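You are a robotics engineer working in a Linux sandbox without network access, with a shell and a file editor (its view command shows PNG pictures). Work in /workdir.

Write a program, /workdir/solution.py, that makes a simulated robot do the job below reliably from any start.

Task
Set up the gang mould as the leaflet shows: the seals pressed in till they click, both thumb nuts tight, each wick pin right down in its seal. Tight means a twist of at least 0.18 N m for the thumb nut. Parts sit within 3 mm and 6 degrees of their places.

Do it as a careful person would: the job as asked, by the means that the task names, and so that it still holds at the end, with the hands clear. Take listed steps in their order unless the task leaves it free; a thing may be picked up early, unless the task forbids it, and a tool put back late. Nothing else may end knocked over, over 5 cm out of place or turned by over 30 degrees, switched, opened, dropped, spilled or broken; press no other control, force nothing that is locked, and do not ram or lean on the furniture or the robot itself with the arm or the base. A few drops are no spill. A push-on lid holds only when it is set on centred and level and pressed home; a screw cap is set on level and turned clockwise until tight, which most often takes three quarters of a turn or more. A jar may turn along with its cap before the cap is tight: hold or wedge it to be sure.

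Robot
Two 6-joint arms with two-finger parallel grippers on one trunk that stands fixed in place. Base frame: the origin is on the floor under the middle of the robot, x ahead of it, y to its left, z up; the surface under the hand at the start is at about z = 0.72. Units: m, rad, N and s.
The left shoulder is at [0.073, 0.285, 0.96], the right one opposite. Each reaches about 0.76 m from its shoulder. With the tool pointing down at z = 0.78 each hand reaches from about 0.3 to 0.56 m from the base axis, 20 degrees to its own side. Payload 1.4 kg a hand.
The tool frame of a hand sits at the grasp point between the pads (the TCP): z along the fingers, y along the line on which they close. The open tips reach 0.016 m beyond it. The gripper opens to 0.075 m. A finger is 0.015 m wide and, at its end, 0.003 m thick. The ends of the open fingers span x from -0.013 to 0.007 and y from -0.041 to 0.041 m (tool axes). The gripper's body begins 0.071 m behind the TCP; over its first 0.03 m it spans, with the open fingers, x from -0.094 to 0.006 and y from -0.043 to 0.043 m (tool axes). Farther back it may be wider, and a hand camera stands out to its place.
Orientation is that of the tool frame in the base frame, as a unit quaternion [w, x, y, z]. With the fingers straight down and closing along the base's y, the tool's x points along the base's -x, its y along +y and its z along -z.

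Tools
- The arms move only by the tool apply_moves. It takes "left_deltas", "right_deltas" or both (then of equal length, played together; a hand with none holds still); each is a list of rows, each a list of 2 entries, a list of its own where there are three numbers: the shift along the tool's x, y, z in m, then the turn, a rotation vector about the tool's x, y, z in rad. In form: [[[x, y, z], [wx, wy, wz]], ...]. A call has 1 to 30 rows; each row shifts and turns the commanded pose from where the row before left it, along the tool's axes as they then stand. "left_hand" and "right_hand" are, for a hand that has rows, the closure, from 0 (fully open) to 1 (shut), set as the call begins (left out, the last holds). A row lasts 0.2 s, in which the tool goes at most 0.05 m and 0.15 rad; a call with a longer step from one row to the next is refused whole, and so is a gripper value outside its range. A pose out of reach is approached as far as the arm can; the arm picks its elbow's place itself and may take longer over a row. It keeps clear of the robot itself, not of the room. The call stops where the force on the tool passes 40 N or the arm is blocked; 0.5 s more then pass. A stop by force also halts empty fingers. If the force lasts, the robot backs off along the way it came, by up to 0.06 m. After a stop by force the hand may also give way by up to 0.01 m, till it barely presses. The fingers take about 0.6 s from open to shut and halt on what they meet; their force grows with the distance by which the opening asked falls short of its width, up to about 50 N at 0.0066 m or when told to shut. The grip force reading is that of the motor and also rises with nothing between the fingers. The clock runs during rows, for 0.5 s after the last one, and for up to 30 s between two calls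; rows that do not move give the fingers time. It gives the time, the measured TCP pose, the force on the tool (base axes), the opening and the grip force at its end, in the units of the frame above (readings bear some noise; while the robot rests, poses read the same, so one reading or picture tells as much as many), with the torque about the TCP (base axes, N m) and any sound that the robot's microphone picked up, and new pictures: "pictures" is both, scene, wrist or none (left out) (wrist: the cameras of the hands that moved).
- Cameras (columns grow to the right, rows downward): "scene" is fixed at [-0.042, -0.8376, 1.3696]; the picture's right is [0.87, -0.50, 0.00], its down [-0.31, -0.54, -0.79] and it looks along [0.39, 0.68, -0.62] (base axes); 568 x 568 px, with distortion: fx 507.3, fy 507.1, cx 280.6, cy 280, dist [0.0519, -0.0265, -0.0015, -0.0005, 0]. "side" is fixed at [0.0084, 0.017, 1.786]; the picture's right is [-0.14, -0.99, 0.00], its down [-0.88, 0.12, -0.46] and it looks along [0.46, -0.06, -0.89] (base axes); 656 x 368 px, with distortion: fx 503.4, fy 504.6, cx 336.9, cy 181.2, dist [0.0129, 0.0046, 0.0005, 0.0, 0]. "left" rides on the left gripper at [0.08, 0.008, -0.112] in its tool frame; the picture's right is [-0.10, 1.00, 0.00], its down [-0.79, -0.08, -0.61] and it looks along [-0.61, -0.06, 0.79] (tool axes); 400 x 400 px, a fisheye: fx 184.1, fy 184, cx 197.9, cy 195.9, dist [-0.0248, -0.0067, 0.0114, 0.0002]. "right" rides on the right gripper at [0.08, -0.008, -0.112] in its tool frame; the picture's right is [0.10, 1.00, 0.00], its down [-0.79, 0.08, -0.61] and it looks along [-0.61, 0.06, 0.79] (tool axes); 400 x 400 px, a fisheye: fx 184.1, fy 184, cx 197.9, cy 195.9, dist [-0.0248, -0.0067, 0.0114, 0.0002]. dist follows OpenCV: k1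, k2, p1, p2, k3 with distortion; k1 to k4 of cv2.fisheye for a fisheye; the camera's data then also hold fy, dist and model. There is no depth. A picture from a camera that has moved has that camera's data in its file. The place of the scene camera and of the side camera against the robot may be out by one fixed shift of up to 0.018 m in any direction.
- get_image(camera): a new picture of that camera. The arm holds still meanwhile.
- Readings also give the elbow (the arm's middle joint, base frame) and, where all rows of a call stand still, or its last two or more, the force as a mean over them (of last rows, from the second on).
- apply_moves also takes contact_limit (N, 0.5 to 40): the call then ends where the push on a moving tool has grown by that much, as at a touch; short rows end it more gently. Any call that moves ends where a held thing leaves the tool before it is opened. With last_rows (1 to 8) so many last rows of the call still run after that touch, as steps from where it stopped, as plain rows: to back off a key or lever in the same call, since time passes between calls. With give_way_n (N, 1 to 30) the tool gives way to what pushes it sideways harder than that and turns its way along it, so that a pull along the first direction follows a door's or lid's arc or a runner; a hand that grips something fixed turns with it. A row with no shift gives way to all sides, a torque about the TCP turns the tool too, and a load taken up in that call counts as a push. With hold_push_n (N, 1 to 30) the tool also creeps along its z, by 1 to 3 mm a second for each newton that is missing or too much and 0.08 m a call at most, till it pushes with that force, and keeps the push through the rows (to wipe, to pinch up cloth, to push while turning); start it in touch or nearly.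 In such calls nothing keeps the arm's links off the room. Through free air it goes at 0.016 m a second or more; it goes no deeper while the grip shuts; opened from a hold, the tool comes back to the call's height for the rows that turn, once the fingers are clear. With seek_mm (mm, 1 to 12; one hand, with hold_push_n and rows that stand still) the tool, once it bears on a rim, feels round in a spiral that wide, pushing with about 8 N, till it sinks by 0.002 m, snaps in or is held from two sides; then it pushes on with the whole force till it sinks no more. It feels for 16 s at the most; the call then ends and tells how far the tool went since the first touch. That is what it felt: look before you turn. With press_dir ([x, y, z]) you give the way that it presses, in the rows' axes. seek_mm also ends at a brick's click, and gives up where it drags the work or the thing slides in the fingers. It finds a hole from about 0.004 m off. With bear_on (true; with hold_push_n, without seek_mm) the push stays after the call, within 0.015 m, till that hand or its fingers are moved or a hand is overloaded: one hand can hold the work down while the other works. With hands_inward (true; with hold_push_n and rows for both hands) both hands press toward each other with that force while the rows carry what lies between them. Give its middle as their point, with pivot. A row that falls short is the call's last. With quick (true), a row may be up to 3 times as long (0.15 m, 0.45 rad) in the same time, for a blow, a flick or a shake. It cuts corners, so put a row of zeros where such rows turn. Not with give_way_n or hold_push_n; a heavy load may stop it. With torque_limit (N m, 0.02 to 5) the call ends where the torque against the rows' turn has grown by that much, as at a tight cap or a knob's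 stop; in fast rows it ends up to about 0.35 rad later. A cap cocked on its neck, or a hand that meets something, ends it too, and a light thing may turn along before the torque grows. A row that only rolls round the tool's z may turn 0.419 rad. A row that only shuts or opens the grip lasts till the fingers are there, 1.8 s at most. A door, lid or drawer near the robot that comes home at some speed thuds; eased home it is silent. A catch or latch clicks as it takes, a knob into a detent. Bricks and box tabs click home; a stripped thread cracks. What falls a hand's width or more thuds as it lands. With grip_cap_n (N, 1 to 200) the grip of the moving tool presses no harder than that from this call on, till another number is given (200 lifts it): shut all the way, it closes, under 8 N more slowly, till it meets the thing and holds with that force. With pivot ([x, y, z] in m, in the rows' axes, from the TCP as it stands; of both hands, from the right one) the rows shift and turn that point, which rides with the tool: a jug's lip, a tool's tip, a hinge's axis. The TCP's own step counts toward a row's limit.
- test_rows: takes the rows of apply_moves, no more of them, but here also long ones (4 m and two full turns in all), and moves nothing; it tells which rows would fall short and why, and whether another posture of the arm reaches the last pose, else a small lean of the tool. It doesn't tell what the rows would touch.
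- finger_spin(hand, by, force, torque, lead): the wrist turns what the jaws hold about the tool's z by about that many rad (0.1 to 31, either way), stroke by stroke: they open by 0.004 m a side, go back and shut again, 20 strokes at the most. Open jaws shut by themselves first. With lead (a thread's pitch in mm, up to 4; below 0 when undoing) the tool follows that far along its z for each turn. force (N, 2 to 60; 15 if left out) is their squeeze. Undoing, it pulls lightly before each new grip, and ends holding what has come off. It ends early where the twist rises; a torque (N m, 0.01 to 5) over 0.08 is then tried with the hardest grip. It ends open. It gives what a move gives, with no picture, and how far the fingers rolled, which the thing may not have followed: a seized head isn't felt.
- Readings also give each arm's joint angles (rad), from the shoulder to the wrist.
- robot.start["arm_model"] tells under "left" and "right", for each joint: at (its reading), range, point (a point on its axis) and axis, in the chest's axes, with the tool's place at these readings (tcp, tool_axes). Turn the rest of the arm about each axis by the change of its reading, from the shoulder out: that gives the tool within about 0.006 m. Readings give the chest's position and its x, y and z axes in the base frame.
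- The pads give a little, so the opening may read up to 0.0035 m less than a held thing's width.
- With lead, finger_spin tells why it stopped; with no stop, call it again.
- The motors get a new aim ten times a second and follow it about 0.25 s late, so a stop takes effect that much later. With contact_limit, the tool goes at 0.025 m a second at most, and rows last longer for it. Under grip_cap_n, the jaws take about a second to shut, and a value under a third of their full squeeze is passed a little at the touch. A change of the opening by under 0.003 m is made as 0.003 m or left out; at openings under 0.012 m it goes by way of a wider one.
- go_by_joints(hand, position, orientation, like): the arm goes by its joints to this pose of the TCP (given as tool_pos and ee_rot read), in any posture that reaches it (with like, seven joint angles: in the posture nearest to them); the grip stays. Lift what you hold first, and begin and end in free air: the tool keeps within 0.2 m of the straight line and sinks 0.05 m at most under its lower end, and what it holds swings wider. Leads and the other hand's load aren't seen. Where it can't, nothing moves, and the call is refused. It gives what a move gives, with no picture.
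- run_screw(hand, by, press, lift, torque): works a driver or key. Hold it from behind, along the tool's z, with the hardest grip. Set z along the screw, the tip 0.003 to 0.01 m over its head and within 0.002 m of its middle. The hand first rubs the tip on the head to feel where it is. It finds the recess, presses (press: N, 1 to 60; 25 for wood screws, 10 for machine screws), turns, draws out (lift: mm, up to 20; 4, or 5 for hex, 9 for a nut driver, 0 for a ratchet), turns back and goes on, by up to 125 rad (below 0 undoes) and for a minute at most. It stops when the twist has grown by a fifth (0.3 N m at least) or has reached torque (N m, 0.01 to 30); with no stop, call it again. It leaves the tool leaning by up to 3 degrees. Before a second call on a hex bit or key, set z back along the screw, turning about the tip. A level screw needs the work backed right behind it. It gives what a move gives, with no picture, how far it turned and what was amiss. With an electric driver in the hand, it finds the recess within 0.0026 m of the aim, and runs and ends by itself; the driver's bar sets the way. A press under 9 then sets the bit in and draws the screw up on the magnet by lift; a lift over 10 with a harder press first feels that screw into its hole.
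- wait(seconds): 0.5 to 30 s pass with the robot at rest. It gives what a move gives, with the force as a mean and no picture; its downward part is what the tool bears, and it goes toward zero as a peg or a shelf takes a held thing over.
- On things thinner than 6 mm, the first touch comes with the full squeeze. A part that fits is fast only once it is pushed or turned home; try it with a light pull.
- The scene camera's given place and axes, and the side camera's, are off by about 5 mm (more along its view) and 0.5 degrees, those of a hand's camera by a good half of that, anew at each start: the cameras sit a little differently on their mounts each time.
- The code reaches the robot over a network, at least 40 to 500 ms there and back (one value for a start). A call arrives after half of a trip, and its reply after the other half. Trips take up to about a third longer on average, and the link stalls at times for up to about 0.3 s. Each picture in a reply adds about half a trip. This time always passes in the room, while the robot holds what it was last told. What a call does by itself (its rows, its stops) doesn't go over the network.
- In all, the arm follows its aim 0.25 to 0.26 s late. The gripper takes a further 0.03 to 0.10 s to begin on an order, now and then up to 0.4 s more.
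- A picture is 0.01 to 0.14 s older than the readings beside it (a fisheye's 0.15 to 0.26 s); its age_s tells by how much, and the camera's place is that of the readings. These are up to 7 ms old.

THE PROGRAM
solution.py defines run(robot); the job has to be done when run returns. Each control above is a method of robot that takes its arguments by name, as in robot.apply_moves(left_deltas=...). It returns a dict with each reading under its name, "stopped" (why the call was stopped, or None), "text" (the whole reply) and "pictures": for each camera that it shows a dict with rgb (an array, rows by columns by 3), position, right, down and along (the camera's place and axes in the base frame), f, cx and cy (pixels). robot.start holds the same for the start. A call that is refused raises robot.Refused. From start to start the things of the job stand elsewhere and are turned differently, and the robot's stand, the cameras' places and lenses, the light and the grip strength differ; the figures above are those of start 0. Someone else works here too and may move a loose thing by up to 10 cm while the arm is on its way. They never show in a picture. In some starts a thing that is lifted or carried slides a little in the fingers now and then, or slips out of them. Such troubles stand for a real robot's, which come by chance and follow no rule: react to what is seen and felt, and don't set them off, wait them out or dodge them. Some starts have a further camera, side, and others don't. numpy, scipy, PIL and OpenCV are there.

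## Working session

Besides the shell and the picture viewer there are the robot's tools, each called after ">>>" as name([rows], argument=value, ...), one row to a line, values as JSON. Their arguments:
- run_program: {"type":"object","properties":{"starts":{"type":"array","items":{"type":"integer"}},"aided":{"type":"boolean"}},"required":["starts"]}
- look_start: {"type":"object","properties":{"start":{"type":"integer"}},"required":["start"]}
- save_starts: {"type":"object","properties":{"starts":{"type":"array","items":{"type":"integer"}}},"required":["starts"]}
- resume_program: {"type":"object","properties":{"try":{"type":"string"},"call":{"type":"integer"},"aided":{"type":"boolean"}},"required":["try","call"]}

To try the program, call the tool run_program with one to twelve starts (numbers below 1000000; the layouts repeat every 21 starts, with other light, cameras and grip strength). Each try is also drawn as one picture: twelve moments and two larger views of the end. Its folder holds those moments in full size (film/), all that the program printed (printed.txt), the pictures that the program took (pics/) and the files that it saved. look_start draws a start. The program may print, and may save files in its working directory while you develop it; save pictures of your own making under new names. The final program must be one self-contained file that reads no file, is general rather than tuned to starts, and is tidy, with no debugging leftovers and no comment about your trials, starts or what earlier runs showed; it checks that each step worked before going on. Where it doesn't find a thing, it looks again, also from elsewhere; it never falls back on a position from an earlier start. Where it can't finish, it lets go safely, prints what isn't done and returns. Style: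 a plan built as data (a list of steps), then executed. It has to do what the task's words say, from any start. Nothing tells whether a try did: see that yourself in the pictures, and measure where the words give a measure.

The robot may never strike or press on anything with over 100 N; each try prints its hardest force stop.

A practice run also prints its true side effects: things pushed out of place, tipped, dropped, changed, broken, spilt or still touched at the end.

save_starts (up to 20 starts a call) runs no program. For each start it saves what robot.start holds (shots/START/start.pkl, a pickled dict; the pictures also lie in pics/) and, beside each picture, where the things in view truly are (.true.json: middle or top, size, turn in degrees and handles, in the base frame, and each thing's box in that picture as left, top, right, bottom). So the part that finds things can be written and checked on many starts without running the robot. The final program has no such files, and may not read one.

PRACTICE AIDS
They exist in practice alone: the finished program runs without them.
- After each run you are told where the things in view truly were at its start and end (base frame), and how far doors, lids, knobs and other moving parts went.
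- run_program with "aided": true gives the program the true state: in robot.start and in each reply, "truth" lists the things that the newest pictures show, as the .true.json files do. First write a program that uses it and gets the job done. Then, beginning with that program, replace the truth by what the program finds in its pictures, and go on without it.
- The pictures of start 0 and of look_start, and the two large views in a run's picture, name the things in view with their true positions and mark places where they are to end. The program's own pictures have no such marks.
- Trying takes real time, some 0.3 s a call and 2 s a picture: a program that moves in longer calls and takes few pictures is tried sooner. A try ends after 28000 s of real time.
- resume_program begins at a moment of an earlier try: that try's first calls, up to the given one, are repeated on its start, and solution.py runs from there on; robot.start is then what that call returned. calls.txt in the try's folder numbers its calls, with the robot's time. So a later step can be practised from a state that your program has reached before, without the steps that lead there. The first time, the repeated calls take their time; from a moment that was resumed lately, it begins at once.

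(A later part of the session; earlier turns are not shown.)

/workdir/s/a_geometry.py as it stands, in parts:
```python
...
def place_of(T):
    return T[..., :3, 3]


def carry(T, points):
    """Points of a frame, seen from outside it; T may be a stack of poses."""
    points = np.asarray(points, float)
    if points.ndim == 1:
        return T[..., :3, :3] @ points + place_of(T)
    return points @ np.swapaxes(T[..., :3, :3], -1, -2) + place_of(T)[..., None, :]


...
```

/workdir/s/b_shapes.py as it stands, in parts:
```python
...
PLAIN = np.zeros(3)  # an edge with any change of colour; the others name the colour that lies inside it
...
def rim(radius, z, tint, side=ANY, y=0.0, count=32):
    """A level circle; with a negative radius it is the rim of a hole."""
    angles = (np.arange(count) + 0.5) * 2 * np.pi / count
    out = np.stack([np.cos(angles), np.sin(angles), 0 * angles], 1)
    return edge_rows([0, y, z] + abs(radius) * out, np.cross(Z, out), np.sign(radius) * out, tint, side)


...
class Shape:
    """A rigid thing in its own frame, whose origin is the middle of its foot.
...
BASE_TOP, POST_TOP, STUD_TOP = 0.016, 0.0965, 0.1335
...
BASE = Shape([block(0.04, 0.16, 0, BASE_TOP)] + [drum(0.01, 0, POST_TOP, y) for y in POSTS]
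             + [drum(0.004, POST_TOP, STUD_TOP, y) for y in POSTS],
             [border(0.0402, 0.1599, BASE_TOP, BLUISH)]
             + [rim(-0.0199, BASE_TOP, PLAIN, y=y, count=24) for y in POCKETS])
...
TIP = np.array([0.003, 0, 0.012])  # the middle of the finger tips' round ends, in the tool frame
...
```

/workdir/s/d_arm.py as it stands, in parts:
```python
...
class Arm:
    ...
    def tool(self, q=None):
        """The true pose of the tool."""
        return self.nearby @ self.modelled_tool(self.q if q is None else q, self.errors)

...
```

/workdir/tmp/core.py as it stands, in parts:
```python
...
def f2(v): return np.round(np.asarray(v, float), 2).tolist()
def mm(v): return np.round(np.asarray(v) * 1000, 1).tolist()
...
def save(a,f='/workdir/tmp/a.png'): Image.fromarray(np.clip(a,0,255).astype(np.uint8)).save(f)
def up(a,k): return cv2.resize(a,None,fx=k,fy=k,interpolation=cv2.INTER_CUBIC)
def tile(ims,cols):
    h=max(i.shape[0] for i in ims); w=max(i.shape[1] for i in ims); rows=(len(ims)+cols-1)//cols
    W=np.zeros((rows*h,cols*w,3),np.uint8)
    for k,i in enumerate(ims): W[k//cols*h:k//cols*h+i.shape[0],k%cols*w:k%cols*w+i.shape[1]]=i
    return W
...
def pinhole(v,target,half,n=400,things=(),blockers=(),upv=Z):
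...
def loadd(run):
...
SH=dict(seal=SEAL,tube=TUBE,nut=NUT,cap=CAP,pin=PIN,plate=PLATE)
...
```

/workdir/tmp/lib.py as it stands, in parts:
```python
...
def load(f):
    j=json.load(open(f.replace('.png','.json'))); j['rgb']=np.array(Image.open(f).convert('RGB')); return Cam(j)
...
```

```bash
cd /workdir && sed -i 's/^for name,args in dict(.*$/for name,args in dict(a=(0,.001),b=(0,.0013),c=(2,.001),d=(1.5,.0012,.0375),e=(1,.001,.037),f=(2,.0015,.0375,True),g=(1,.0015,.0375,True),h=(0,.0015,0,True)).items():/' tmp/pins2.py && python tmp/pins2.py runs/021_start{64,67,69,72,75,77,79,81} runs/018_start10
```

```text
a [0.5 1.8] [3, 1, 1, -3, 1, 1, 0, 2, 1, 1, 0, 2, 0, 0, -3, 2, 4, 1, -2, -2, 0, -2, 1, 2, 0, 3, 1, 0, 0, -2, 1, -2, 4, 3, 3, -2]
b [-0.2  1.8] [2, 0, 1, -4, 1, 1, 0, 2, 1, 1, -1, 1, -1, -1, -3, 0, 3, 0, -3, -3, 0, -2, 0, 1, -1, 2, 0, -1, -1, -3, 1, -3, 3, 2, 2, -3]
c [0.5 1.7] [4, 1, 1, -3, 1, 1, -1, 2, 3, 0, 0, 1, 0, -1, -2, 2, 3, 2, -2, -2, -1, -1, 1, 2, 1, 2, 1, 0, 0, -2, 0, -2, 4, 2, 2, -1]
d [-0.4  1.7] [2, 0, 0, -4, 0, 0, -1, 1, 5, 0, -2, 1, -1, -1, -3, -1, 1, 1, -3, -3, -1, -1, 0, 1, 0, 1, 0, -1, -1, -3, -1, -2, 2, 1, 2, -2]
e [-0.7  1.5] [2, -1, 0, -4, -1, -1, -2, 0, 3, -2, -2, 0, -1, -2, -3, -1, 0, 2, -3, -2, -2, 0, -1, 1, 0, 1, 0, -1, -1, -3, -2, -1, 1, 0, 1, -1]
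f [0.  1.7] [2, 0, 0, -4, 0, 1, 0, 2, 3, 3, -1, 1, -1, -1, -1, 0, 2, 1, -3, -3, -1, -2, 0, 1, 0, 2, 0, -1, 0, -3, 0, -3, 3, 2, 2, -2]
g [-0.5  1.6] [2, 0, 0, -4, 0, 0, -1, 1, 4, 1, -2, 0, -1, -2, -2, -1, 0, 2, -3, -3, -2, -1, -1, 1, 0, 1, -1, -1, 0, -3, -2, -1, 1, 1, 1, -1]
h [0.3 2. ] [3, 1, 1, -3, 1, 1, 1, 2, 2, 4, 0, 1, -1, -1, -1, 0, 3, 1, -3, -3, 0, -3, 1, 1, -1, 2, 1, -1, 1, -3, 1, -3, 3, 3, 3, -2]
```

```bash
cd /workdir && echo == 63; grep -v '^   !' runs/021_start63/notes.txt | sed -n '1,/== ck.*press_seal/p' | grep -v found | cut -c1-140 | head -70; grep -E 'twist|stroke|== ck|seen nut|move nut|TROUBLE' runs/021_start63/notes.txt | sed -n '/move nut/,$p' | awk '/twist/{ if ($0 ~ /torque/) printf "[%s/%s/%s] ", $(NF-2),$(NF-1),$NF; else printf "%s/%s ", $(NF-2),$NF; next}{print ""; print}' | cut -c1-900 | head -14
```

```text
== 63
== ck 36 t 53.6 survey
out cap [1.26, 1.21] [555.6, -220.7, 720.0] [280.0, -285.0, 720.0]
   look 38 (260, 0.83, [-3.0, 0.9, 0.0])
   locate cap 74 0.93 [0.8, 2.3, -1.5]
   look 40 (230, 0.73, [-0.3, -0.3, 0.2])
   locate cap 74 0.88 [-0.3, -0.6, 0.7]
   settle 1 [0.2, 0.5, 0.2]
   gripped 44.0 18.5
   look 45 (261, 0.74, [-0.2, 0.8, -0.6])
   hold 50 [0.72] [1.2, -0.1, -0.5, -1.3, 5.4, 0.2] 44.0
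   look 47 (48, 0.83, [2.7, -1.0, -0.3])
   hold 50 [0.88] [0.4, -0.0, -0.7, -0.6, -0.7, 0.1] 44.0
   press 1.5 0.0 2.9 9.1 [-0.18, 0.04, 1.0]
   let go 20.0 [10.3, 10.3, 10.3, 10.3, 10.3, 10.3]
== ck 52 t 92.2 bring_out
move seal right [0.28, 5.0, 50.0, 50.02] [292.4, 129.4, 720.0] True
   look 54 (155, 0.95, [3.8, -1.6, 0.3])
   locate seal 64 0.72 [0.1, 1.9, 0.1]
   look 56 (119, 0.96, [-0.2, -0.2, -0.6])
   locate seal 62 0.73 [-0.7, -0.7, 1.4]
   settle 1 [-0.6, -0.4, -0.9]
   gripped 34.2 13.7
TROUBLE 59 press seal 1 in till it clicks the fingers missed the seal
   look 66 (377, 0.9, [0.5, 1.5, -0.0])
   look 68 (42, 0.95, [-0.1, -1.4, 0.7])
   look 70 (321, 0.88, [-0.3, -0.0, -0.4])
   look 72 (318, 0.93, [-0.7, 0.5, -0.7])
   look 74 (393, 0.92, [0.7, 0.6, 0.1])
   look 76 (280, 0.9, [-0.4, -0.5, 0.5])
   look 78 (346, 0.91, [-1.0, -0.7, 0.1])
   look 80 (293, 0.9, [-0.6, 0.0, 0.1])
   look 83 (360, 0.88, [1.3, -1.3, -1.5])
   look 85 (206, 0.85, [-1.2, 0.8, 0.6])
   look 87 (357, 0.82, [-0.2, -0.6, -1.1])
   look 89 (390, 0.88, [0.4, -1.1, -0.5])
   look 91 (350, 0.9, [1.3, -0.8, 0.4])
   look 93 (359, 0.84, [-0.1, 1.1, 0.7])
   look 95 (350, 0.97, [-0.4, 1.0, 0.2])
   look 97 (438, 0.88, [-0.3, -0.4, 0.3])
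move seal right [0.3, 5.0, 50.0, 50.02] [291.5, 132.3, 720.0] True
   look 99 (155, 0.95, [1.0, -1.4, 0.1])
   locate seal 64 0.03 [-2.0, 0.0, -0.2]
TROUBLE 99 press seal 1 in till it clicks the seal is not where it was
   look 106 (378, 0.9, [0.6, 1.3, 0.3])
   look 108 (41, 0.98, [-0.2, -1.0, 0.4])
   look 110 (340, 0.87, [-0.9, 0.1, -0.4])
   look 112 (320, 0.88, [-0.6, 0.3, -0.8])
   look 114 (391, 0.91, [0.8, 0.5, -0.0])
   look 116 (279, 0.88, [0.1, -0.4, 0.3])
   look 118 (343, 0.89, [-0.7, -0.9, 0.3])
   look 120 (295, 0.89, [-0.3, -0.2, 0.5])
   look 123 (363, 0.86, [1.3, -1.8, -0.9])
   look 125 (207, 0.86, [-1.2, 0.9, 0.5])
   look 127 (357, 0.8, [-0.5, -0.6, -1.4])
   look 129 (387, 0.91, [-0.2, -1.0, -0.6])
   look 131 (350, 0.9, [1.2, 0.1, 0.2])
   look 133 (357, 0.82, [0.0, 1.1, 0.3])
   look 135 (352, 0.96, [-0.5, 1.1, 0.1])
   look 137 (439, 0.89, [-0.3, -0.2, 0.2])
move seal right [0.77, 0.0, -50.0, 40.02] [376.2, 138.9, 720.0] True
   look 139 (188, 0.77, [-0.2, -0.9, -1.0])
   locate seal 66 0.73 [0.6, 2.0, 0.4]
   look 141 (148, 0.8, [0.3, -1.3, -1.5])
   locate seal 64 0.83 [0.5, -1.4, -0.4]
   settle 0 [-0.1, -0.9, 1.1]
   gripped 27.4 13.5
   look 145 (151, 0.88, [-0.4, 0.3, -0.1])
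   hold 42 [0.7, 0.98, 0.9, 0.59] [-0.5, 0.1, 1.6, 0.2, -1.5, -0.1] 27.4
   look 148 (290, 0.92, [-0.8, 1.0, -1.1])
   hold 42 [0.64, 0.71, 0.71, 0.48] [-0.1, -0.1, 0.4, 0.5, -1.8, 0.0] 27.4

move nut right [0.08, 0.0, -20.0, 0.02] [396.7, -391.9, 720.0] True

stroke right 0.7 37 0.0
0.08/29.4 0.1/28.8 0.12/29.4 0.08/29.4 0.06/28.8 0.03/29.4 0.14/28.8 0.08/29.4 0.11/29.1 [0.03/12/28.6] 0.1/29.7 0.09/28.8 0.11/29.1 0.04/29.1 0.11/28.6 0.08/29.4 0.05/0.0 [-0.01/3/28.3] [-0.09/2/28.6] 
  seen nut 66 0.7 [0.4, 0.1, 0.7, 43.3, -7.7, -0.0]

== ck 479 t 909.1 fasten_nut

move nut right [1.27, 20.0, -110.0, -69.98] [499.9, -313.2, 720.0] True

stroke left 0.87 37 10.0
0.09/7.3 0.07/7.3 0.05/7.3 0.06/7.3 0.06/7.3 0.01/7.3 0.12/7.3 0.06/7.3 0.08/7.3 [-0.01/12/7.3] 0.06/7.6 0.06/7.3 0.12/7.6 0.02/0.0 [0.09/12/7.3] 0.09/7.3 0.07/7.3 0.12/7.3 0.13/7.3 0.07/7.3 [0.08/12/7.3] -0.04/7.3 0.14/7.3 [0.07/12/7.3] 0.11/7.3 0.01/7.3 0.06/7.6 0.1/7.6 0.12/7.6 0.11/7.6 0.08/7.3 [0.1/12/7.3] 0.0/0.0 [0.1/12/0.0] 0.08/0.0 0.06/0.0 0.07/0.0 0.08/0.0 0.05/0.0 0.1/0.0 0.1/0.0 0.11/0.0 [0.1/12/0.0] 
TROUBLE 681 screw thumb nut 2 tight the nut does not go tight
```

```bash
cd /workdir && sed -n '/== ck 479/,/twist/p' runs/021_start63/notes.txt | cut -c1-150; cat > tmp/v1.py <<'E'
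exec(open('/workdir/tmp/core.py').read())
D=loadd('runs/021_start63'); ks=[k for k in D if 479<k<530][:8]; print(ks); ims=[]
for c in ks:
    v=D[c]; ims.append(pinhole(v,carry(v.tool,TIP+[0,0,.01]),.06,380))
save(tile(ims,4))
E
python tmp/v1.py
```

```text
== ck 479 t 909.1 fasten_nut
move nut right [1.27, 20.0, -110.0, -69.98] [499.9, -313.2, 720.0] True
   look 482 (59, 0.83, [-1.3, 1.0, -0.8])
   locate nut 59 0.75 [0.2, -0.4, 1.5]
   look 484 (49, 0.96, [-0.1, 0.4, -0.4])
   locate nut 63 0.78 [-0.3, 0.3, 0.7]
   settle 0 [-0.7, -0.2, 0.8]
   gripped 28.6 23.0
   look 488 (51, 0.94, [-0.9, 1.6, -1.4])
   hold 45 [0.78] [-0.5, -0.1, -0.6, 0.5, 22.1, 0.1] 28.6
   look 491 (100, 0.7, [-3.9, 2.7, -1.8])
   hold 45 [0.73] [0.9, -0.0, -1.8, 0.8, 2.2, 0.3] 28.6
   over [-3.0, -0.0, 6.2] [-3.7, -2.7, -0.4]
   over [-1.0, -0.1, 2.8] [-4.5, -5.6, -1.9]
   at [-0.8, 1.4, 2.1] [3.1, -14.1] [5.0, 2.7, 2.6] 28.6
   at [-3.2, 0.1, 1.4] [9.0, -4.4] [-4.0, -1.5, 0.6] 28.6
   over [0.5, -0.6, 7.2] [1.2, 1.5, 0.3]
   at [-0.6, 0.2, 2.5] [1.9, -8.7] [10.2, 5.6, 1.4] 28.6
   at [-2.3, -0.8, 1.7] [2.2, -7.4] [3.4, 0.9, 2.3] 28.6
   over [-0.1, -1.3, 7.0] [-3.8, 2.6, 3.8]
   over [1.2, -0.5, 6.4] [1.2, 1.7, 0.3]
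   over [0.1, -0.5, 5.2] [-0.8, -2.5, 0.7]
   at [0.9, -0.1, 1.8] [-2.2, -7.8] [-0.3, -0.8, -0.5] 28.6
   at [-4.0, -1.0, 0.8] [8.4, -9.3] [-6.7, -3.3, 0.6] 28.6
   look 505 (102, 0.8, [-1.9, 0.8, 0.7])
   hold 45 [0.78] [0.7, -0.1, -1.0, 0.8, -0.6, 0.2] 28.6
   over [-1.3, -0.2, 4.7] [-3.6, 0.1, -5.4]
   over [0.1, 1.1, 5.7] [4.6, 3.4, -2.4]
   at [1.7, 1.9, 4.0] [-6.3, -9.7] [3.0, 2.2, 1.6] 28.6
   at [-1.6, 1.2, 3.1] [2.9, -13.0] [-2.0, -1.3, 0.1] 28.6
   over [1.4, 0.8, 8.6] [0.3, 4.7, 5.5]
   over [-0.3, -1.3, 5.1] [-6.2, -4.8, 0.8]
   over [0.4, -1.2, 5.0] [-2.0, 3.5, 1.5]
   over [0.6, -0.8, 5.0] [3.1, -3.1, 3.7]
   at [-1.8, 0.8, 3.5] [-4.6, -14.3] [0.4, 1.1, 1.4] 28.6
   at [-5.3, -1.9, 3.4] [7.7, -9.4] [7.2, 4.6, 2.5] 28.6
   over [-0.4, -0.4, 9.8] [4.2, -1.8, 0.6]
   at [-0.1, 1.0, 3.6] [-0.3, -11.5] [2.8, 1.3, 3.3] 28.6
   at [-3.1, -1.4, 3.0] [5.5, -13.2] [0.1, 0.7, 1.6] 28.6
   look 520 (106, 0.76, [0.4, -1.3, 0.5])
   hold 44 [0.73] [0.1, -0.1, -0.1, 0.8, 6.9, 0.2] 28.6
   over [0.7, -0.8, 6.0] [-0.0, -0.1, -4.7]
   at [-1.5, 3.1, 3.8] [1.2, -23.2] [-6.3, -5.7, 0.7] 28.6
   at [-3.4, 0.3, 3.5] [2.6, -16.6] [-1.5, -1.1, 1.9] 28.6
   over [-1.4, 0.0, 5.2] [-6.6, -0.2, -0.9]
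   over [-1.5, -0.7, 5.1] [-10.0, -2.7, -1.9]
   over [0.0, -0.0, 5.2] [0.4, 0.2, -2.0]
   at [-0.9, 0.3, 4.5] [1.3, -16.5] [3.6, 2.0, 2.2] 28.6
   at [-5.4, -3.0, 3.6] [7.7, -5.2] [1.1, 1.1, 2.7] 28.6
   over [-1.4, -0.7, 4.9] [-3.2, 2.4, 0.2]
   over [0.1, -1.7, 5.5] [0.3, 3.2, -4.9]
   over [-0.7, -0.2, 7.1] [1.5, -1.6, -2.1]
   at [1.7, 2.4, 4.5] [1.5, -16.0] [5.9, 1.9, 2.5] 28.6
   at [-3.7, -1.2, 3.7] [12.3, -5.9] [-4.0, -2.4, 0.5] 28.6
   look 535 (102, 0.79, [-0.4, 1.1, -0.1])
   hold 44 [0.73] [0.2, 0.1, -0.3, 1.3, 2.2, 0.5] 28.6
   over [-1.1, -0.6, 5.2] [-5.7, -4.3, 3.7]
   over [0.7, -0.3, 5.9] [1.2, -3.7, 1.5]
   at [-2.5, 2.4, 4.2] [-1.7, -14.3] [2.5, 1.3, 2.4] 28.6
   at [-5.5, 0.3, 4.3] [0.8, -13.1] [9.8, 5.5, 3.0] 28.6
   over [-2.0, 0.8, 5.3] [-5.1, 2.0, 2.2]
   over [-0.8, 0.6, 5.4] [-3.9, -2.3, 5.0]
   at [0.4, 0.1, 4.5] [3.4, -15.4] [4.6, 2.7, 3.1] 28.6
   at [-3.0, -2.9, 3.4] [9.2, -8.9] [-12.4, -6.2, -0.1] 28.6
   over [1.0, -1.6, 5.6] [1.1, -0.6, -1.5]
   over [2.6, -1.8, 8.4] [4.6, 0.0, -6.5]
   over [0.5, -0.3, 8.2] [3.8, -1.3, -1.9]
   at [2.7, 3.8, 4.7] [-5.7, -13.5] [4.3, 3.0, 2.1] 28.6
   at [-3.7, -0.6, 3.5] [9.5, -8.4] [-5.9, -4.5, 0.1] 28.6
   look 550 (107, 0.79, [0.5, -0.5, 0.4])
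   hold 45 [0.71] [-0.0, 0.0, -0.0, 0.6, 1.9, 0.2] 28.6
   over [-0.7, -0.2, 5.2] [1.8, 0.3, -0.9]
   at [-1.0, 0.9, 4.7] [-11.2, -11.7] [3.3, 1.6, 1.9] 28.6
   at [-6.1, -6.4, -2.7] [9.0, 12.0] [-11.2, -5.7, -1.2] 28.6
   over [-1.2, -0.3, 5.6] [-4.2, -1.3, 0.0]
   over [-1.2, 0.1, 5.6] [-5.1, 3.3, -1.1]
   over [0.2, 0.4, 5.4] [-2.7, 2.7, -3.2]
   at [3.2, 0.2, 4.6] [-4.8, -10.6] [-6.1, -3.2, 0.7] 28.6
   at [-0.8, -2.2, 4.5] [4.5, -9.8] [0.1, 0.2, 2.0] 28.6
   over [0.9, -0.9, 5.5] [-3.7, -1.8, 2.8]
   over [-0.1, -0.7, 5.7] [-3.7, -1.9, 2.8]
   at [-2.5, 3.2, 4.8] [-5.3, -13.0] [5.1, 2.0, 3.2] 28.6
   at [-5.1, -0.7, 4.4] [6.7, -9.1] [-1.7, 0.2, 1.2] 28.6
   look 564 (100, 0.8, [-0.9, 1.6, -0.0])
   hold 45 [0.71] [0.1, 0.0, -0.1, 0.9, 3.4, 0.3] 28.6
   over [-0.6, 1.5, 5.8] [-4.1, 0.2, 2.2]
   over [-0.9, -0.7, 5.9] [-2.2, -5.6, 2.1]
   at [-0.5, -1.3, 5.0] [0.7, -11.9] [1.3, 1.6, 1.8] 28.6
   at [-7.9, -12.8, -12.6] [24.5, 39.4] [4.3, 2.6, -0.7] 28.6
   at [-7.1, -9.9, 10.3] [21.7, 24.4] [0.8, -0.6, 0.8] 28.6
   at [-7.5, -9.7, 9.3] [24.1, 16.0] [-5.2, -2.7, 2.1] 28.6
   let go 20.0 [5.4, 4.3, 3.4, 2.6, 2.1, 1.8]
stroke left 0.87 37 10.0
   look 578 (252, 0.85, [-0.7, 1.5, 0.6])
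   look 580 (240, 0.84, [-0.8, -1.9, -0.0])
   twist {'grip_cap_n': 15, 'quick': True} 10 0.09 9 7.3
[482, 484, 488, 491, 505, 520]
```

View /workdir/tmp/a.png

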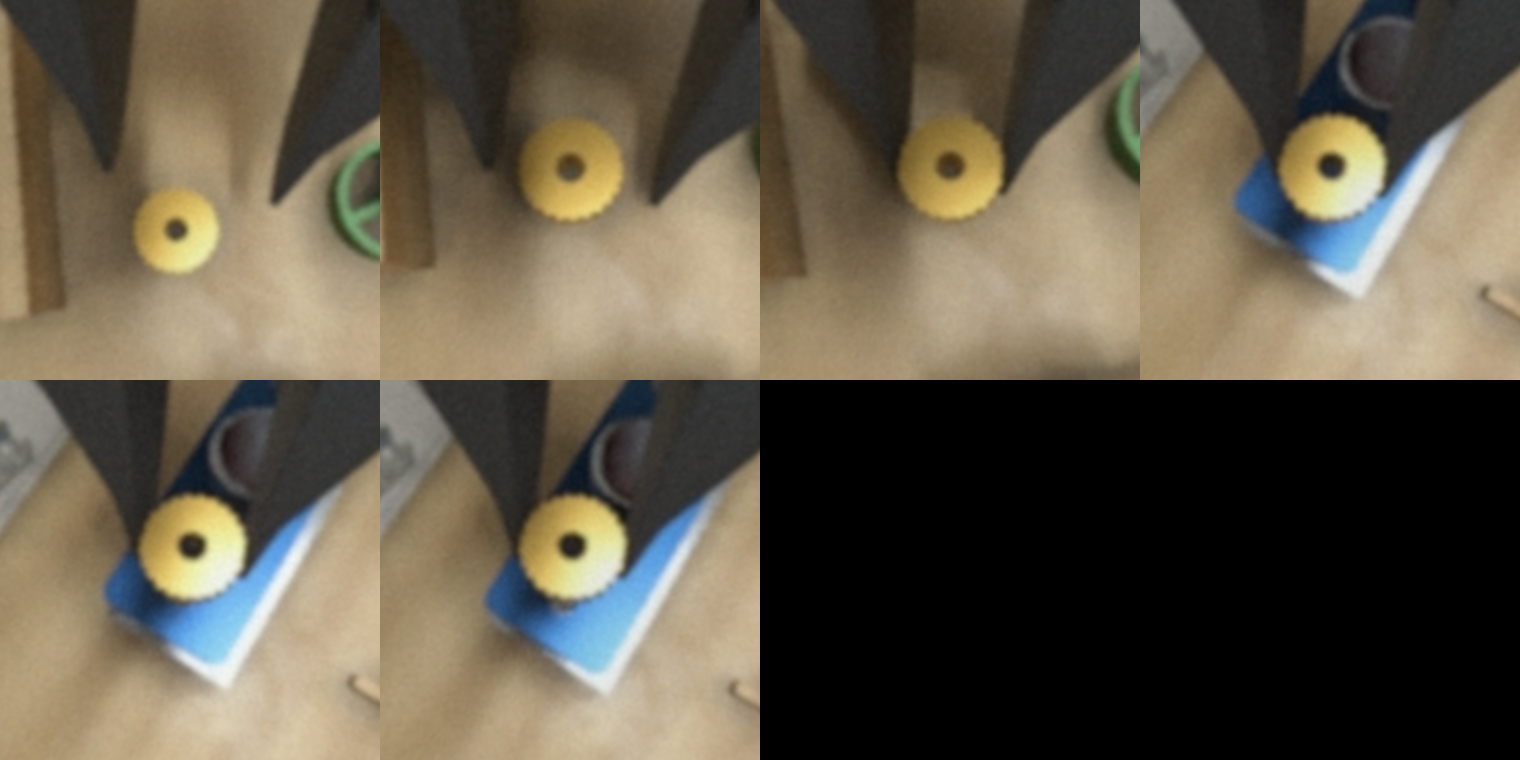

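```bash
cd /workdir && cat > tmp/v1.py <<'E'
exec(open('/workdir/tmp/core.py').read())
D=loadd('runs/021_start63'); ims=[]
ST=Shape([],[rim(.004,STUD_TOP,PLAIN,y=.14,count=12)])
for c in (491,520,564):
    v=D[c]; things=[(BASE,v.base),(ST,v.base)]+[(SH[n],p) for n,p in v.parts if n in('plate','tube','nut')]
    ims.append(pinhole(v,carry(v.tool,TIP+[0,0,.01]),.075,520,things)); print(f2(v.tool[:3,:3]),mm(v.eye),mm(place_of(v.base)))
ims+=[up(D[c].rgb,1.3) for c in (491,578,580)]
save(tile(ims,3))
E
python tmp/v1.py; for s in 64 67 69 72 75 77 79 81; do awk '/^move nut/{printf "\n%s ", $0; n=0; f=1} /^stroke/{f=0; printf "%s", $0} f&&/^   at/{printf "|%s%s%s", $2,$3,$4}' runs/021_start$s/notes.txt | sed 's/\[[0-9.]*, -[0-9.]*, 720.0\]//' | cut -c1-330; done
```

```text
[[-0.33, 0.94, -0.12], [0.88, 0.35, 0.31], [0.33, -0.0, -0.94]] [450.5, 89.4, 1013.4] [474.1, -81.7, 720.0]
[[-0.32, 0.94, -0.11], [0.89, 0.34, 0.3], [0.32, 0.0, -0.95]] [456.4, 86.2, 1013.8] [474.1, -81.7, 720.0]
[[-0.33, 0.94, -0.11], [0.89, 0.34, 0.29], [0.31, 0.0, -0.95]] [454.7, 90.9, 1010.0] [474.1, -81.7, 720.0]

move nut right [0.13, 5.0, -10.0, 19.97]  True |[-0.1,0.0,-3.7]|[-0.6,0.8,-11.9]|[-0.6,-0.0,8.7]|[0.6,0.0,6.1]stroke right 0.73 37 0.0
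move nut right [1.82, 40.0, 20.0, 49.97]  True |[0.5,0.9,-0.4]|[-1.8,0.2,-8.9]|[-1.5,0.2,9.4]|[-1.0,0.2,7.3]stroke left 0.71 37 0.0

move nut right [0.32, 15.0, -10.0, 10.01]  True |[0.4,-0.4,-2.0]|[-1.4,0.9,-12.1]|[-0.7,0.2,8.1]|[-0.6,0.4,7.7]stroke right 0.86 37 10.0
move nut right [1.77, 40.0, -20.0, 40.01]  True |[-0.2,-0.4,-3.8]|[-2.2,0.8,-14.1]|[-1.1,-0.1,7.1]|[-1.1,0.2,6.6]stroke left 1.08 33 20.0

move nut right [0.18, 10.0, 0.0, 21.96]  True |[0.5,0.5,-2.9]|[-0.8,0.2,-11.4]|[-0.1,-0.1,9.5]|[-0.2,0.8,6.9]stroke right 0.75 37 5.0
move nut right [1.83, 40.0, 50.0, 51.96]  True |[0.3,0.3,-0.3]|[-1.4,-0.5,-9.4]|[-1.6,-0.2,8.5]|[-1.1,0.2,7.0]stroke left 0.74 37 5.0

move nut right [0.16, 5.0, 0.0, 11.99]  True |[-0.3,0.4,-1.4]|[0.4,-1.4,-8.0]|[0.2,-0.4,9.1]|[0.8,-0.5,5.9]stroke right 0.77 37 5.0
move nut right [1.3, 35.0, 10.0, 41.99]  True |[0.2,0.1,-2.0]|[-1.4,-0.2,-13.9]|[-0.3,-0.7,8.0]|[-1.6,0.6,7.6]stroke left 0.8 37 5.0

move nut right [0.11, 5.0, -10.0, 9.96]  True |[-0.3,0.4,-3.2]|[-0.2,-0.5,-8.5]|[0.2,0.3,13.4]|[0.9,0.5,6.8]stroke right 0.72 37 0.0
move nut right [1.21, 30.0, 0.0, 39.96]  True |[0.7,-0.0,-2.4]|[-1.9,0.0,-12.2]|[-2.4,0.7,11.0]|[-1.1,-0.2,7.5]stroke left 1.02 33 15.0

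move nut right [0.33, 15.0, 0.0, 21.97]  True |[-0.7,1.0,-3.1]|[-0.3,0.6,-10.8]|[-0.5,1.8,10.9]|[0.4,-0.1,5.7]stroke right 0.88 37 10.0
move nut right [1.96, 10.0, -100.0, 30.0]  [325.0, -165.0, 720.0] 
move nut left [0.57, 20.0, -60.0, -18.03]  True |[1.9,0.1,-0.9]|[3.0,-0.0,-1.1]|[0.8,0.4,-1.0]|[1.1,-0.2,-1.1]|[1.0,-0.7,-1.0]|[2.4,-2.0,-1.0]|[0.8,0.3,-1.4]|[2.7,0.5,-1.5]|[-0.8,0.1,-2.7]|[-2.2,1.2,-12.3]|[-1.7,1.3,7.7]|[-1.7,1.0,7.9]stroke left 1.1 33 20.0

move nut right [0.19, 5.0, -20.0, 27.98]  True |[0.9,0.0,-3.4]|[-0.3,0.3,-11.7]|[0.2,-0.4,10.2]|[0.7,-0.4,6.2]stroke right 0.72 37 0.0
move nut right [1.44, 35.0, -10.0, 47.98]  True |[0.5,-0.8,-1.8]|[-1.7,-0.3,-8.6]|[-1.0,-1.0,9.3]|[-1.9,0.6,7.0]stroke left 0.7 37 0.0

move nut right [0.11, 5.0, 0.0, 9.96]  True |[0.0,0.1,-3.8]|[-0.0,-0.0,-11.6]|[-0.1,0.2,10.2]|[0.5,0.5,6.9]stroke right 0.72 37 0.0
move nut right [1.33, 30.0, 80.0, 39.96]  True |[0.7,-0.6,-3.6]|[-0.8,-1.1,-11.5]|[-1.1,-0.6,10.4]|[0.2,-1.1,7.0]stroke left 0.91 37 15.0
```

View /workdir/tmp/a.png

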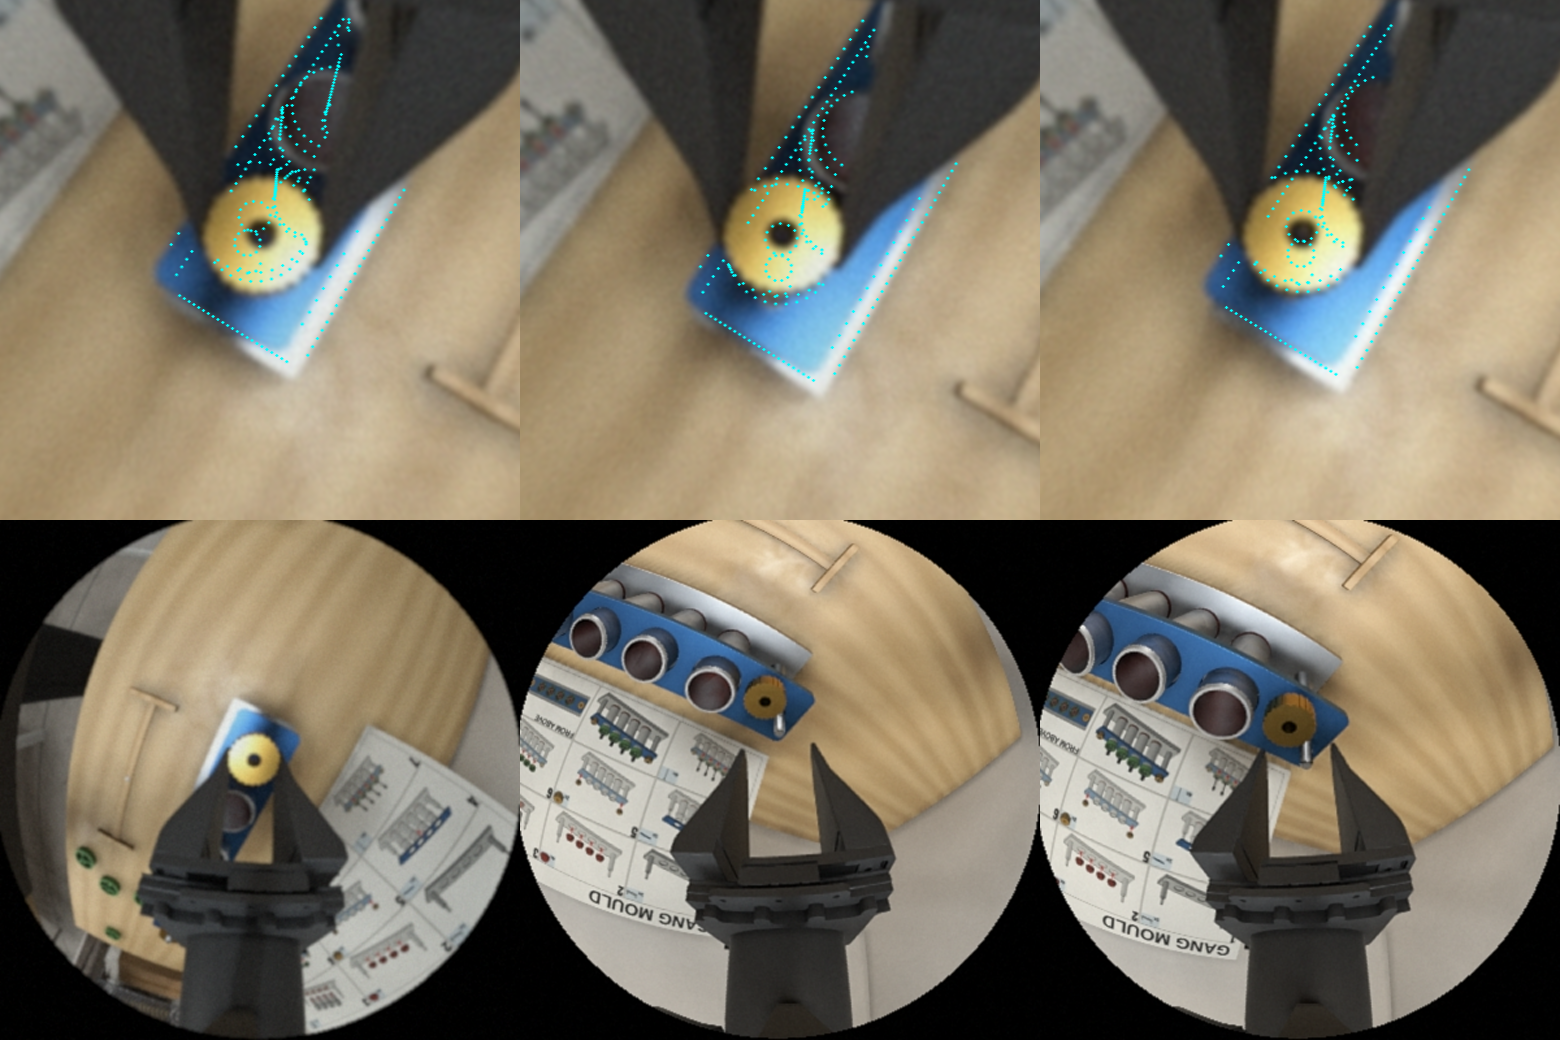

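```bash
cd /workdir && tail -75 runs/021_start70/notes.txt | grep -v '   look' | cut -c1-170 | tail -48; python - <<'E'
import pickle
L=pickle.load(open('/workdir/runs/021_start70/log.pkl','rb'))
for i in range(len(L)-8,len(L)):
    n,kw,r=L[i]; print(i,{k:(v if 'deltas' not in k else len(v)) for k,v in kw.items()},r['left_tool_pos'],r['left_gripper_width'],r['stopped'])
E
```

```text
   over [1.3, -2.5, 11.8] [-0.2, -9.8, -2.0]
   over [3.0, -2.2, 12.1] [-1.2, -14.2, -0.4]
   over [1.9, -3.0, 11.3] [-1.8, -14.4, 1.4]
   over [1.6, -3.1, 11.5] [-1.9, -12.4, -0.6]
   at [3.0, -4.2, 10.6] [-10.7, 12.9] [-4.2, 5.1, 18.5] 28.4
TROUBLE 220 press seal 3 in till it clicks the left arm refused: row 1 steps farther than a row can; nothing moved
   hold 45 [0.67, 0.51, 0.37, 0.33] [0.2, 0.2, 0.4, -1.7, 8.8, 1.0] 28.4
   over [1.6, -0.3, 13.0] [8.5, -1.1, 1.9]
   over [1.8, -0.8, 12.8] [10.1, -9.1, 3.9]
   over [1.7, -1.3, 12.6] [1.6, -9.4, 3.4]
   over [2.5, -0.7, 12.5] [1.0, -7.6, -2.9]
   at [2.2, -1.9, 12.0] [-11.1, 4.5] [-2.3, 1.4, 8.3] 28.4
   at [1.0, -1.0, 12.7] [-4.3, 3.6] [-3.1, 2.7, 3.3] 28.4
   over [1.9, -1.4, 12.7] [-0.1, -7.9, 0.8]
   over [3.2, -0.9, 12.7] [-2.7, -9.9, 4.6]
   over [1.7, -2.2, 11.8] [-1.6, -12.8, -4.2]
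   over [2.2, -2.2, 11.7] [-3.5, -15.2, -2.7]
   at [2.9, -2.3, 11.2] [-12.9, 11.6] [-5.0, 4.5, 10.2] 28.4
   at [1.2, -2.2, 12.9] [-2.9, 7.8] [-0.2, -0.1, 3.4] 28.4
   over [2.2, -2.0, 12.4] [-1.0, -12.0, 0.6]
   over [3.5, -0.7, 11.5] [-1.5, -12.2, 2.4]
   over [1.8, -2.3, 11.7] [0.8, -11.5, 1.1]
   over [2.4, -1.4, 11.7] [-5.0, -6.6, 1.9]
   at [2.5, -2.9, 10.9] [-9.8, 8.7] [-3.5, 2.1, 12.1] 27.7
   at [2.0, -2.7, 12.9] [-6.7, 10.3] [-0.1, -0.7, 1.8] 27.7
   hold 44 [0.68, 0.64, 0.36, 0.36] [-0.6, -0.0, 0.8, -0.7, 15.3, 0.5] 27.7
   over [3.7, -3.5, 11.4] [-2.5, -18.2, 2.7]
   over [2.2, -5.0, 11.6] [-0.6, -18.3, -3.3]
   over [3.1, -4.0, 12.0] [-7.2, -18.1, -3.4]
   over [2.3, -4.7, 11.8] [-3.1, -23.5, -4.6]
   at [3.9, -2.6, 10.8] [-17.3, 16.1] [-3.4, 3.8, 12.9] 27.7
   at [2.7, -3.3, 13.4] [-8.4, 10.8] [-0.3, 0.3, 2.9] 27.5
   over [4.6, -3.4, 11.9] [-3.7, -18.5, 0.3]
   over [4.4, -3.5, 11.8] [-6.8, -21.9, -1.2]
   over [5.4, -2.7, 11.7] [-6.8, -21.3, 5.4]
   over [3.9, -3.4, 11.3] [-0.8, -22.3, 0.7]
   at [2.4, -4.8, 10.8] [-23.2, 10.0] [-0.2, 0.1, 13.9] 27.7
   at [2.0, -3.5, 13.5] [-14.1, 11.8] [0.2, 1.1, 3.0] 27.5
   over [1.5, -3.1, 11.8] [-4.2, -14.7, -1.9]
   over [1.5, -2.9, 10.9] [0.0, -15.6, -0.6]
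   over [1.8, -2.7, 10.8] [-3.3, -10.5, -1.7]
   over [1.3, -3.1, 11.2] [-2.8, -12.4, -1.5]
   at [3.5, -3.0, 9.9] [-10.6, 10.1] [-4.2, 2.8, 15.5] 27.7
TROUBLE 262 press seal 3 in till it clicks the left arm refused: row 1 steps farther than a row can; nothing moved
   hold 45 [0.56, 0.38, 0.34, 0.36] [0.5, -0.1, 0.1, 0.2, -10.5, 0.0] 27.5
   press 1.5 0.0 5.5 19.0 [-0.34, 0.22, 1.0]
   let go 20.0 [16.6, 16.6, 16.6, 16.6, 16.7, 16.7]
real 746 sim 566.6 calls 270 cpu 32
263 {'left_deltas': 13, 'left_hand': 1.0} [0.3465, 0.2568, 0.7542] 0.0275 None
264 {'pictures': 'wrist', 'left_deltas': 1, 'left_hand': 1.0} [0.3464, 0.2568, 0.7541] 0.0275 None
265 {'left_deltas': 2, 'left_hand': 1.0} [0.3463, 0.2567, 0.7429] 0.0275 None
266 {'left_deltas': 1, 'left_hand': 1.0} [0.3463, 0.2569, 0.7427] 0.0275 None
267 {'left_deltas': 1, 'left_hand': 1.0} [0.3466, 0.2567, 0.7426] 0.0275 None
268 {'left_deltas': 2, 'left_hand': 0.31999999999999995} [0.347, 0.2567, 0.7425] 0.0515 None
269 {'left_deltas': 5, 'left_hand': 0.31999999999999995} [0.3339, 0.2722, 0.7741] 0.0515 None
270 {'left_deltas': 11, 'left_hand': 0.31999999999999995} [0.2709, 0.36, 0.9767] 0.0515 None
```

```bash
cd /workdir && grep -E 'seen cap' runs/021_start*/notes.txt | cut -c10-110 | sed 's/notes.txt:  seen//'; python - <<'E'
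import pickle,numpy as np
L=pickle.load(open('/workdir/runs/021_start77/log.pkl','rb'))
prev=None
for i in range(440,len(L)):
    T=[t for t in L[i][2].get('truth') or [] if 'cap' in t['name']]
    if len(T)==4:
        s=(T[0]['centre'],T[0].get('tilt'))
        if s!=prev: print(i,s,end='; ')
        prev=s
E
```

```text
start64/ cap 74 0.61 [0.7, 0.7, -0.1, -0.7, 11.7, 0.0]
start64/ cap 74 0.46 [0.7, -0.8, 0.6, -1.4, -1.9, -0.0]
start64/ cap 74 0.54 [-0.5, 0.7, -1.1, -3.4, -8.2, -0.0]
start64/ cap 74 0.58 [0.7, 0.6, -1.5, -6.2, 3.5, 0.0]
start67/ cap 74 0.57 [-0.4, 1.7, 0.5, 33.6, -12.4, 0.0]
start67/ cap 74 0.55 [0.2, 1.0, -0.6, -2.9, 9.4, 0.0]
start67/ cap 74 0.7 [0.1, -0.2, -1.0, -1.4, -1.7, -0.0]
start67/ cap 74 0.69 [0.7, 0.5, -0.5, -2.0, 8.1, -0.0]
start69/ cap 74 0.69 [-0.1, -0.5, -1.2, -13.3, 4.9, 0.0]
start69/ cap 74 0.53 [1.1, -0.5, -0.8, -10.0, 4.5, -0.0]
start69/ cap 74 0.59 [0.3, -0.2, 0.2, -19.1, -17.4, -0.0]
start69/ cap 74 0.66 [0.6, 0.7, -1.4, 9.9, 8.2, -0.0]
start72/ cap 74 0.65 [-0.2, -0.1, -1.2, -5.8, 1.4, -0.0]
start72/ cap 74 0.54 [0.1, 0.0, -0.5, -4.2, 17.6, 0.0]
start72/ cap 74 0.54 [-1.0, -1.6, -1.2, 17.0, 2.8, -0.0]
start72/ cap 74 0.54 [0.1, -0.2, -1.4, 2.1, 11.3, -0.0]
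start75/ cap 74 0.45 [0.3, 0.7, 0.5, 18.8, -57.2, -0.0]
start75/ cap 74 0.43 [0.6, -0.5, -1.2, 75.4, 25.0, -0.0]
start75/ cap 74 0.53 [0.8, -0.4, -0.0, -12.1, 15.4, -0.0]
start75/ cap 74 0.49 [1.0, -0.0, -0.5, -21.4, 2.3, -0.0]
start77/ cap 74 0.7 [0.5, -1.2, -0.2, -5.8, 3.7, 0.0]
start77/ cap 74 0.5 [0.9, 0.8, -0.6, -15.2, -1.6, -0.0]
start77/ cap 74 0.58 [0.9, 1.4, -0.9, -11.7, 9.4, 0.0]
start77/ cap 74 0.61 [-0.2, 0.4, -1.6, -5.1, 1.3, -0.0]
start79/ cap 74 0.68 [0.7, -0.8, -0.5, -5.5, 9.9, 0.0]
start79/ cap 74 0.59 [-0.7, 1.3, -1.0, -4.7, 9.9, -0.0]
start79/ cap 74 0.59 [0.2, -0.1, -1.3, 11.7, -0.7, -0.0]
start79/ cap 74 0.64 [0.6, 0.4, -0.5, -7.5, 0.1, -0.0]
start81/ cap 74 0.65 [-0.2, 0.5, -0.6, -6.4, -5.7, 0.0]
start81/ cap 74 0.57 [-0.1, -0.2, -1.2, 4.9, 9.0, 0.0]
start81/ cap 74 0.53 [-0.6, -0.5, -0.2, -8.4, 4.6, 0.0]
start81/ cap 74 0.66 [1.8, 0.3, -0.5, -4.1, -14.3, -0.0]
440 ([0.453, -0.224, 0.729], 0); 470 ([0.453, -0.223, 0.73], 0); 471 ([0.451, -0.223, 0.737], 1); 473 ([0.52, 0.036, 0.868], 2); 474 ([0.522, 0.043, 0.863], 1); 476 ([0.523, 0.042, 0.856], 2); 477 ([0.524, 0.041, 0.858], 2); 478 ([0.525, 0.041, 0.849], 2); 479 ([0.525, 0.041, 0.846], 1); 480 ([0.526, 0.042, 0.846], 1); 482 ([0.526, 0.042, 0.846], 0); 633 ([0.623, 0.041, 0.729], 180); 
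```

```bash
cd /workdir && grep -v '   look\|found' runs/021_start70/notes.txt | awk '/== ck/{n++} n>=3' | head -34 | cut -c1-170; python - <<'E'
import pickle
L=pickle.load(open('/workdir/runs/021_start70/log.pkl','rb'))
i0=next(i for i,e in enumerate(L) if e[2].get('stopped'))
for i in range(i0-4,i0+5):
    n,kw,r=L[i]; print(i,{k:(v if 'deltas' not in k else len(v)) for k,v in kw.items()},r['left_tool_pos'],r['left_gripper_width'],r['left_grasp_force'],r['left_wrist_force'],[ (t['centre'],t.get('tilt')) for t in r.get('truth',[]) if 'seal' in t['name'] and abs(t['centre'][1]+.108)<.01])
E
```

```text
== ck 58 t 119.6 press_seal
move seal right [0.58, 20.0, 60.0, 17.93] [418.2, 128.8, 720.0] True
   locate seal 62 0.87 [-1.6, 0.8, 2.2]
   locate seal 61 0.85 [-0.1, -0.6, 0.7]
   settle 1 [0.2, -0.4, 1.1]
   gripped 28.2 11.3
   hold 44 [0.71, 0.88, 0.89, 0.59] [0.4, -0.1, -1.6, -0.6, -2.8, 0.3] 28.2
   hold 42 [1.0, 0.86, 0.62, 0.47] [-0.7, -0.1, 1.0, -0.0, -2.7, -0.0] 29.8
   over [-1.7, -0.2, 3.6] [2.2, 8.5, -0.5]
   over [0.0, -0.3, 5.4] [-0.8, 3.2, -1.1]
   at [0.6, 0.1, -1.7] [-1.5, 1.2] [-1.0, 0.2, 2.5] 29.8
   at [0.2, 0.4, -2.0] [-3.5, 1.7] [-0.6, -1.1, 4.3] 29.8
   press 18 0.2 71.5 195.8 [-0.36, -0.16, 1.0]
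   at [-1.8, -0.6, -1.8] [3.3, 8.8] [0.1, 0.2, 15.3] 29.8
   press 22 0.4 72.9 179.9 [-0.36, -0.16, 1.0]
   at [-1.4, -1.5, -2.6] [-0.4, 8.0] [-1.4, -0.8, 20.1] 29.8
   press 26 0.4 85.9 212.6 [-0.36, -0.16, 1.0]
   ! 77 heard: snap
   at [-1.9, -0.8, -4.1] [5.4, 10.9] [-0.5, -0.4, 23.1] 29.8
   let go 20.0 [5.7, 5.8, 5.8, 5.8, 5.8, 5.8]
  seen seal 61 0.77 [1.6, 1.3, -0.7, -34.2, 78.9, -0.0]
== ck 81 t 164.0 press_seal
move seal left [0.99, 30.0, 10.0, -42.07] [408.4, 331.1, 720.0] True
   locate seal 61 0.9 [1.3, 0.1, -2.9]
   locate seal 61 0.95 [-0.8, 1.3, 0.9]
   settle 1 [-0.9, -0.6, -0.7]
   gripped 28.1 12.6
   hold 44 [0.7, 0.95, 0.84, 0.66] [-0.4, 0.1, 0.6, -1.2, -6.1, 0.6] 28.1
   hold 45 [0.87, 0.76, 0.62, 0.49] [0.9, -0.1, 0.6, 0.4, -10.3, -0.2] 29.2
   ! 95 stopped in row 6 (left hand): the held thing left the tool; the commanded pose is now the measured one
TROUBLE 95 press seal 3 in till it clicks the left arm stopped: stopped in row 6 (left hand): the held thing left the tool; the commanded pose is now the measured one
move seal left [1.09, 30.0, -60.0, -42.07] [316.5, 248.7, 720.0] True
   locate seal 61 0.84 [1.3, -2.4, -0.1]
   locate seal 61 0.95 [-0.4, 0.6, 0.9]
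91 {'pictures': 'wrist', 'left_deltas': 1, 'left_hand': 1.0} [0.3944, 0.3188, 0.7528] 0.0281 11.7 [0.4, 1.0, -1.8] []
92 {'left_deltas': 15, 'left_hand': 1.0} [0.4705, -0.1047, 0.7908] 0.0279 10.7 [-8.4, 9.7, -0.2] [([0.471, -0.107, 0.77], 2)]
93 {'left_deltas': 6, 'left_hand': 1.0} [0.4717, -0.1053, 0.7812] 0.0291 17.9 [-1.7, 0.5, 0.9] [([0.472, -0.107, 0.76], 2)]
94 {'pictures': 'wrist', 'left_deltas': 1, 'left_hand': 1.0} [0.4713, -0.1051, 0.7798] 0.0292 20.3 [-1.8, 0.9, 0.0] [([0.472, -0.107, 0.759], 1)]
95 {'left_deltas': 6, 'left_hand': 1.0} [0.4748, -0.1044, 0.7713] 0.0 14.1 [1.1, -2.3, -0.6] [([0.475, -0.108, 0.742], 0)]
96 {'left_deltas': 1, 'left_hand': 1.0} [0.474, -0.107, 0.773] 0.0 14.4 [4.8, -5.4, -1.5] [([0.475, -0.108, 0.742], 0)]
97 {'left_deltas': 2, 'left_hand': 0.8666666666666667} [0.4751, -0.1055, 0.7725] 0.01 0.0 [-0.5, 0.4, 0.4] [([0.475, -0.108, 0.742], 0)]
98 {'left_deltas': 5, 'left_hand': 0.8666666666666667} [0.4611, -0.0924, 0.8026] 0.01 0.1 [3.8, -3.6, -1.4] [([0.475, -0.108, 0.742], 0)]
99 {'right_deltas': 1, 'right_hand': 0.31999999999999995} [0.461, -0.0924, 0.8023] 0.01 0.1 [1.9, -2.3, 0.0] [([0.475, -0.108, 0.742], 0)]
```

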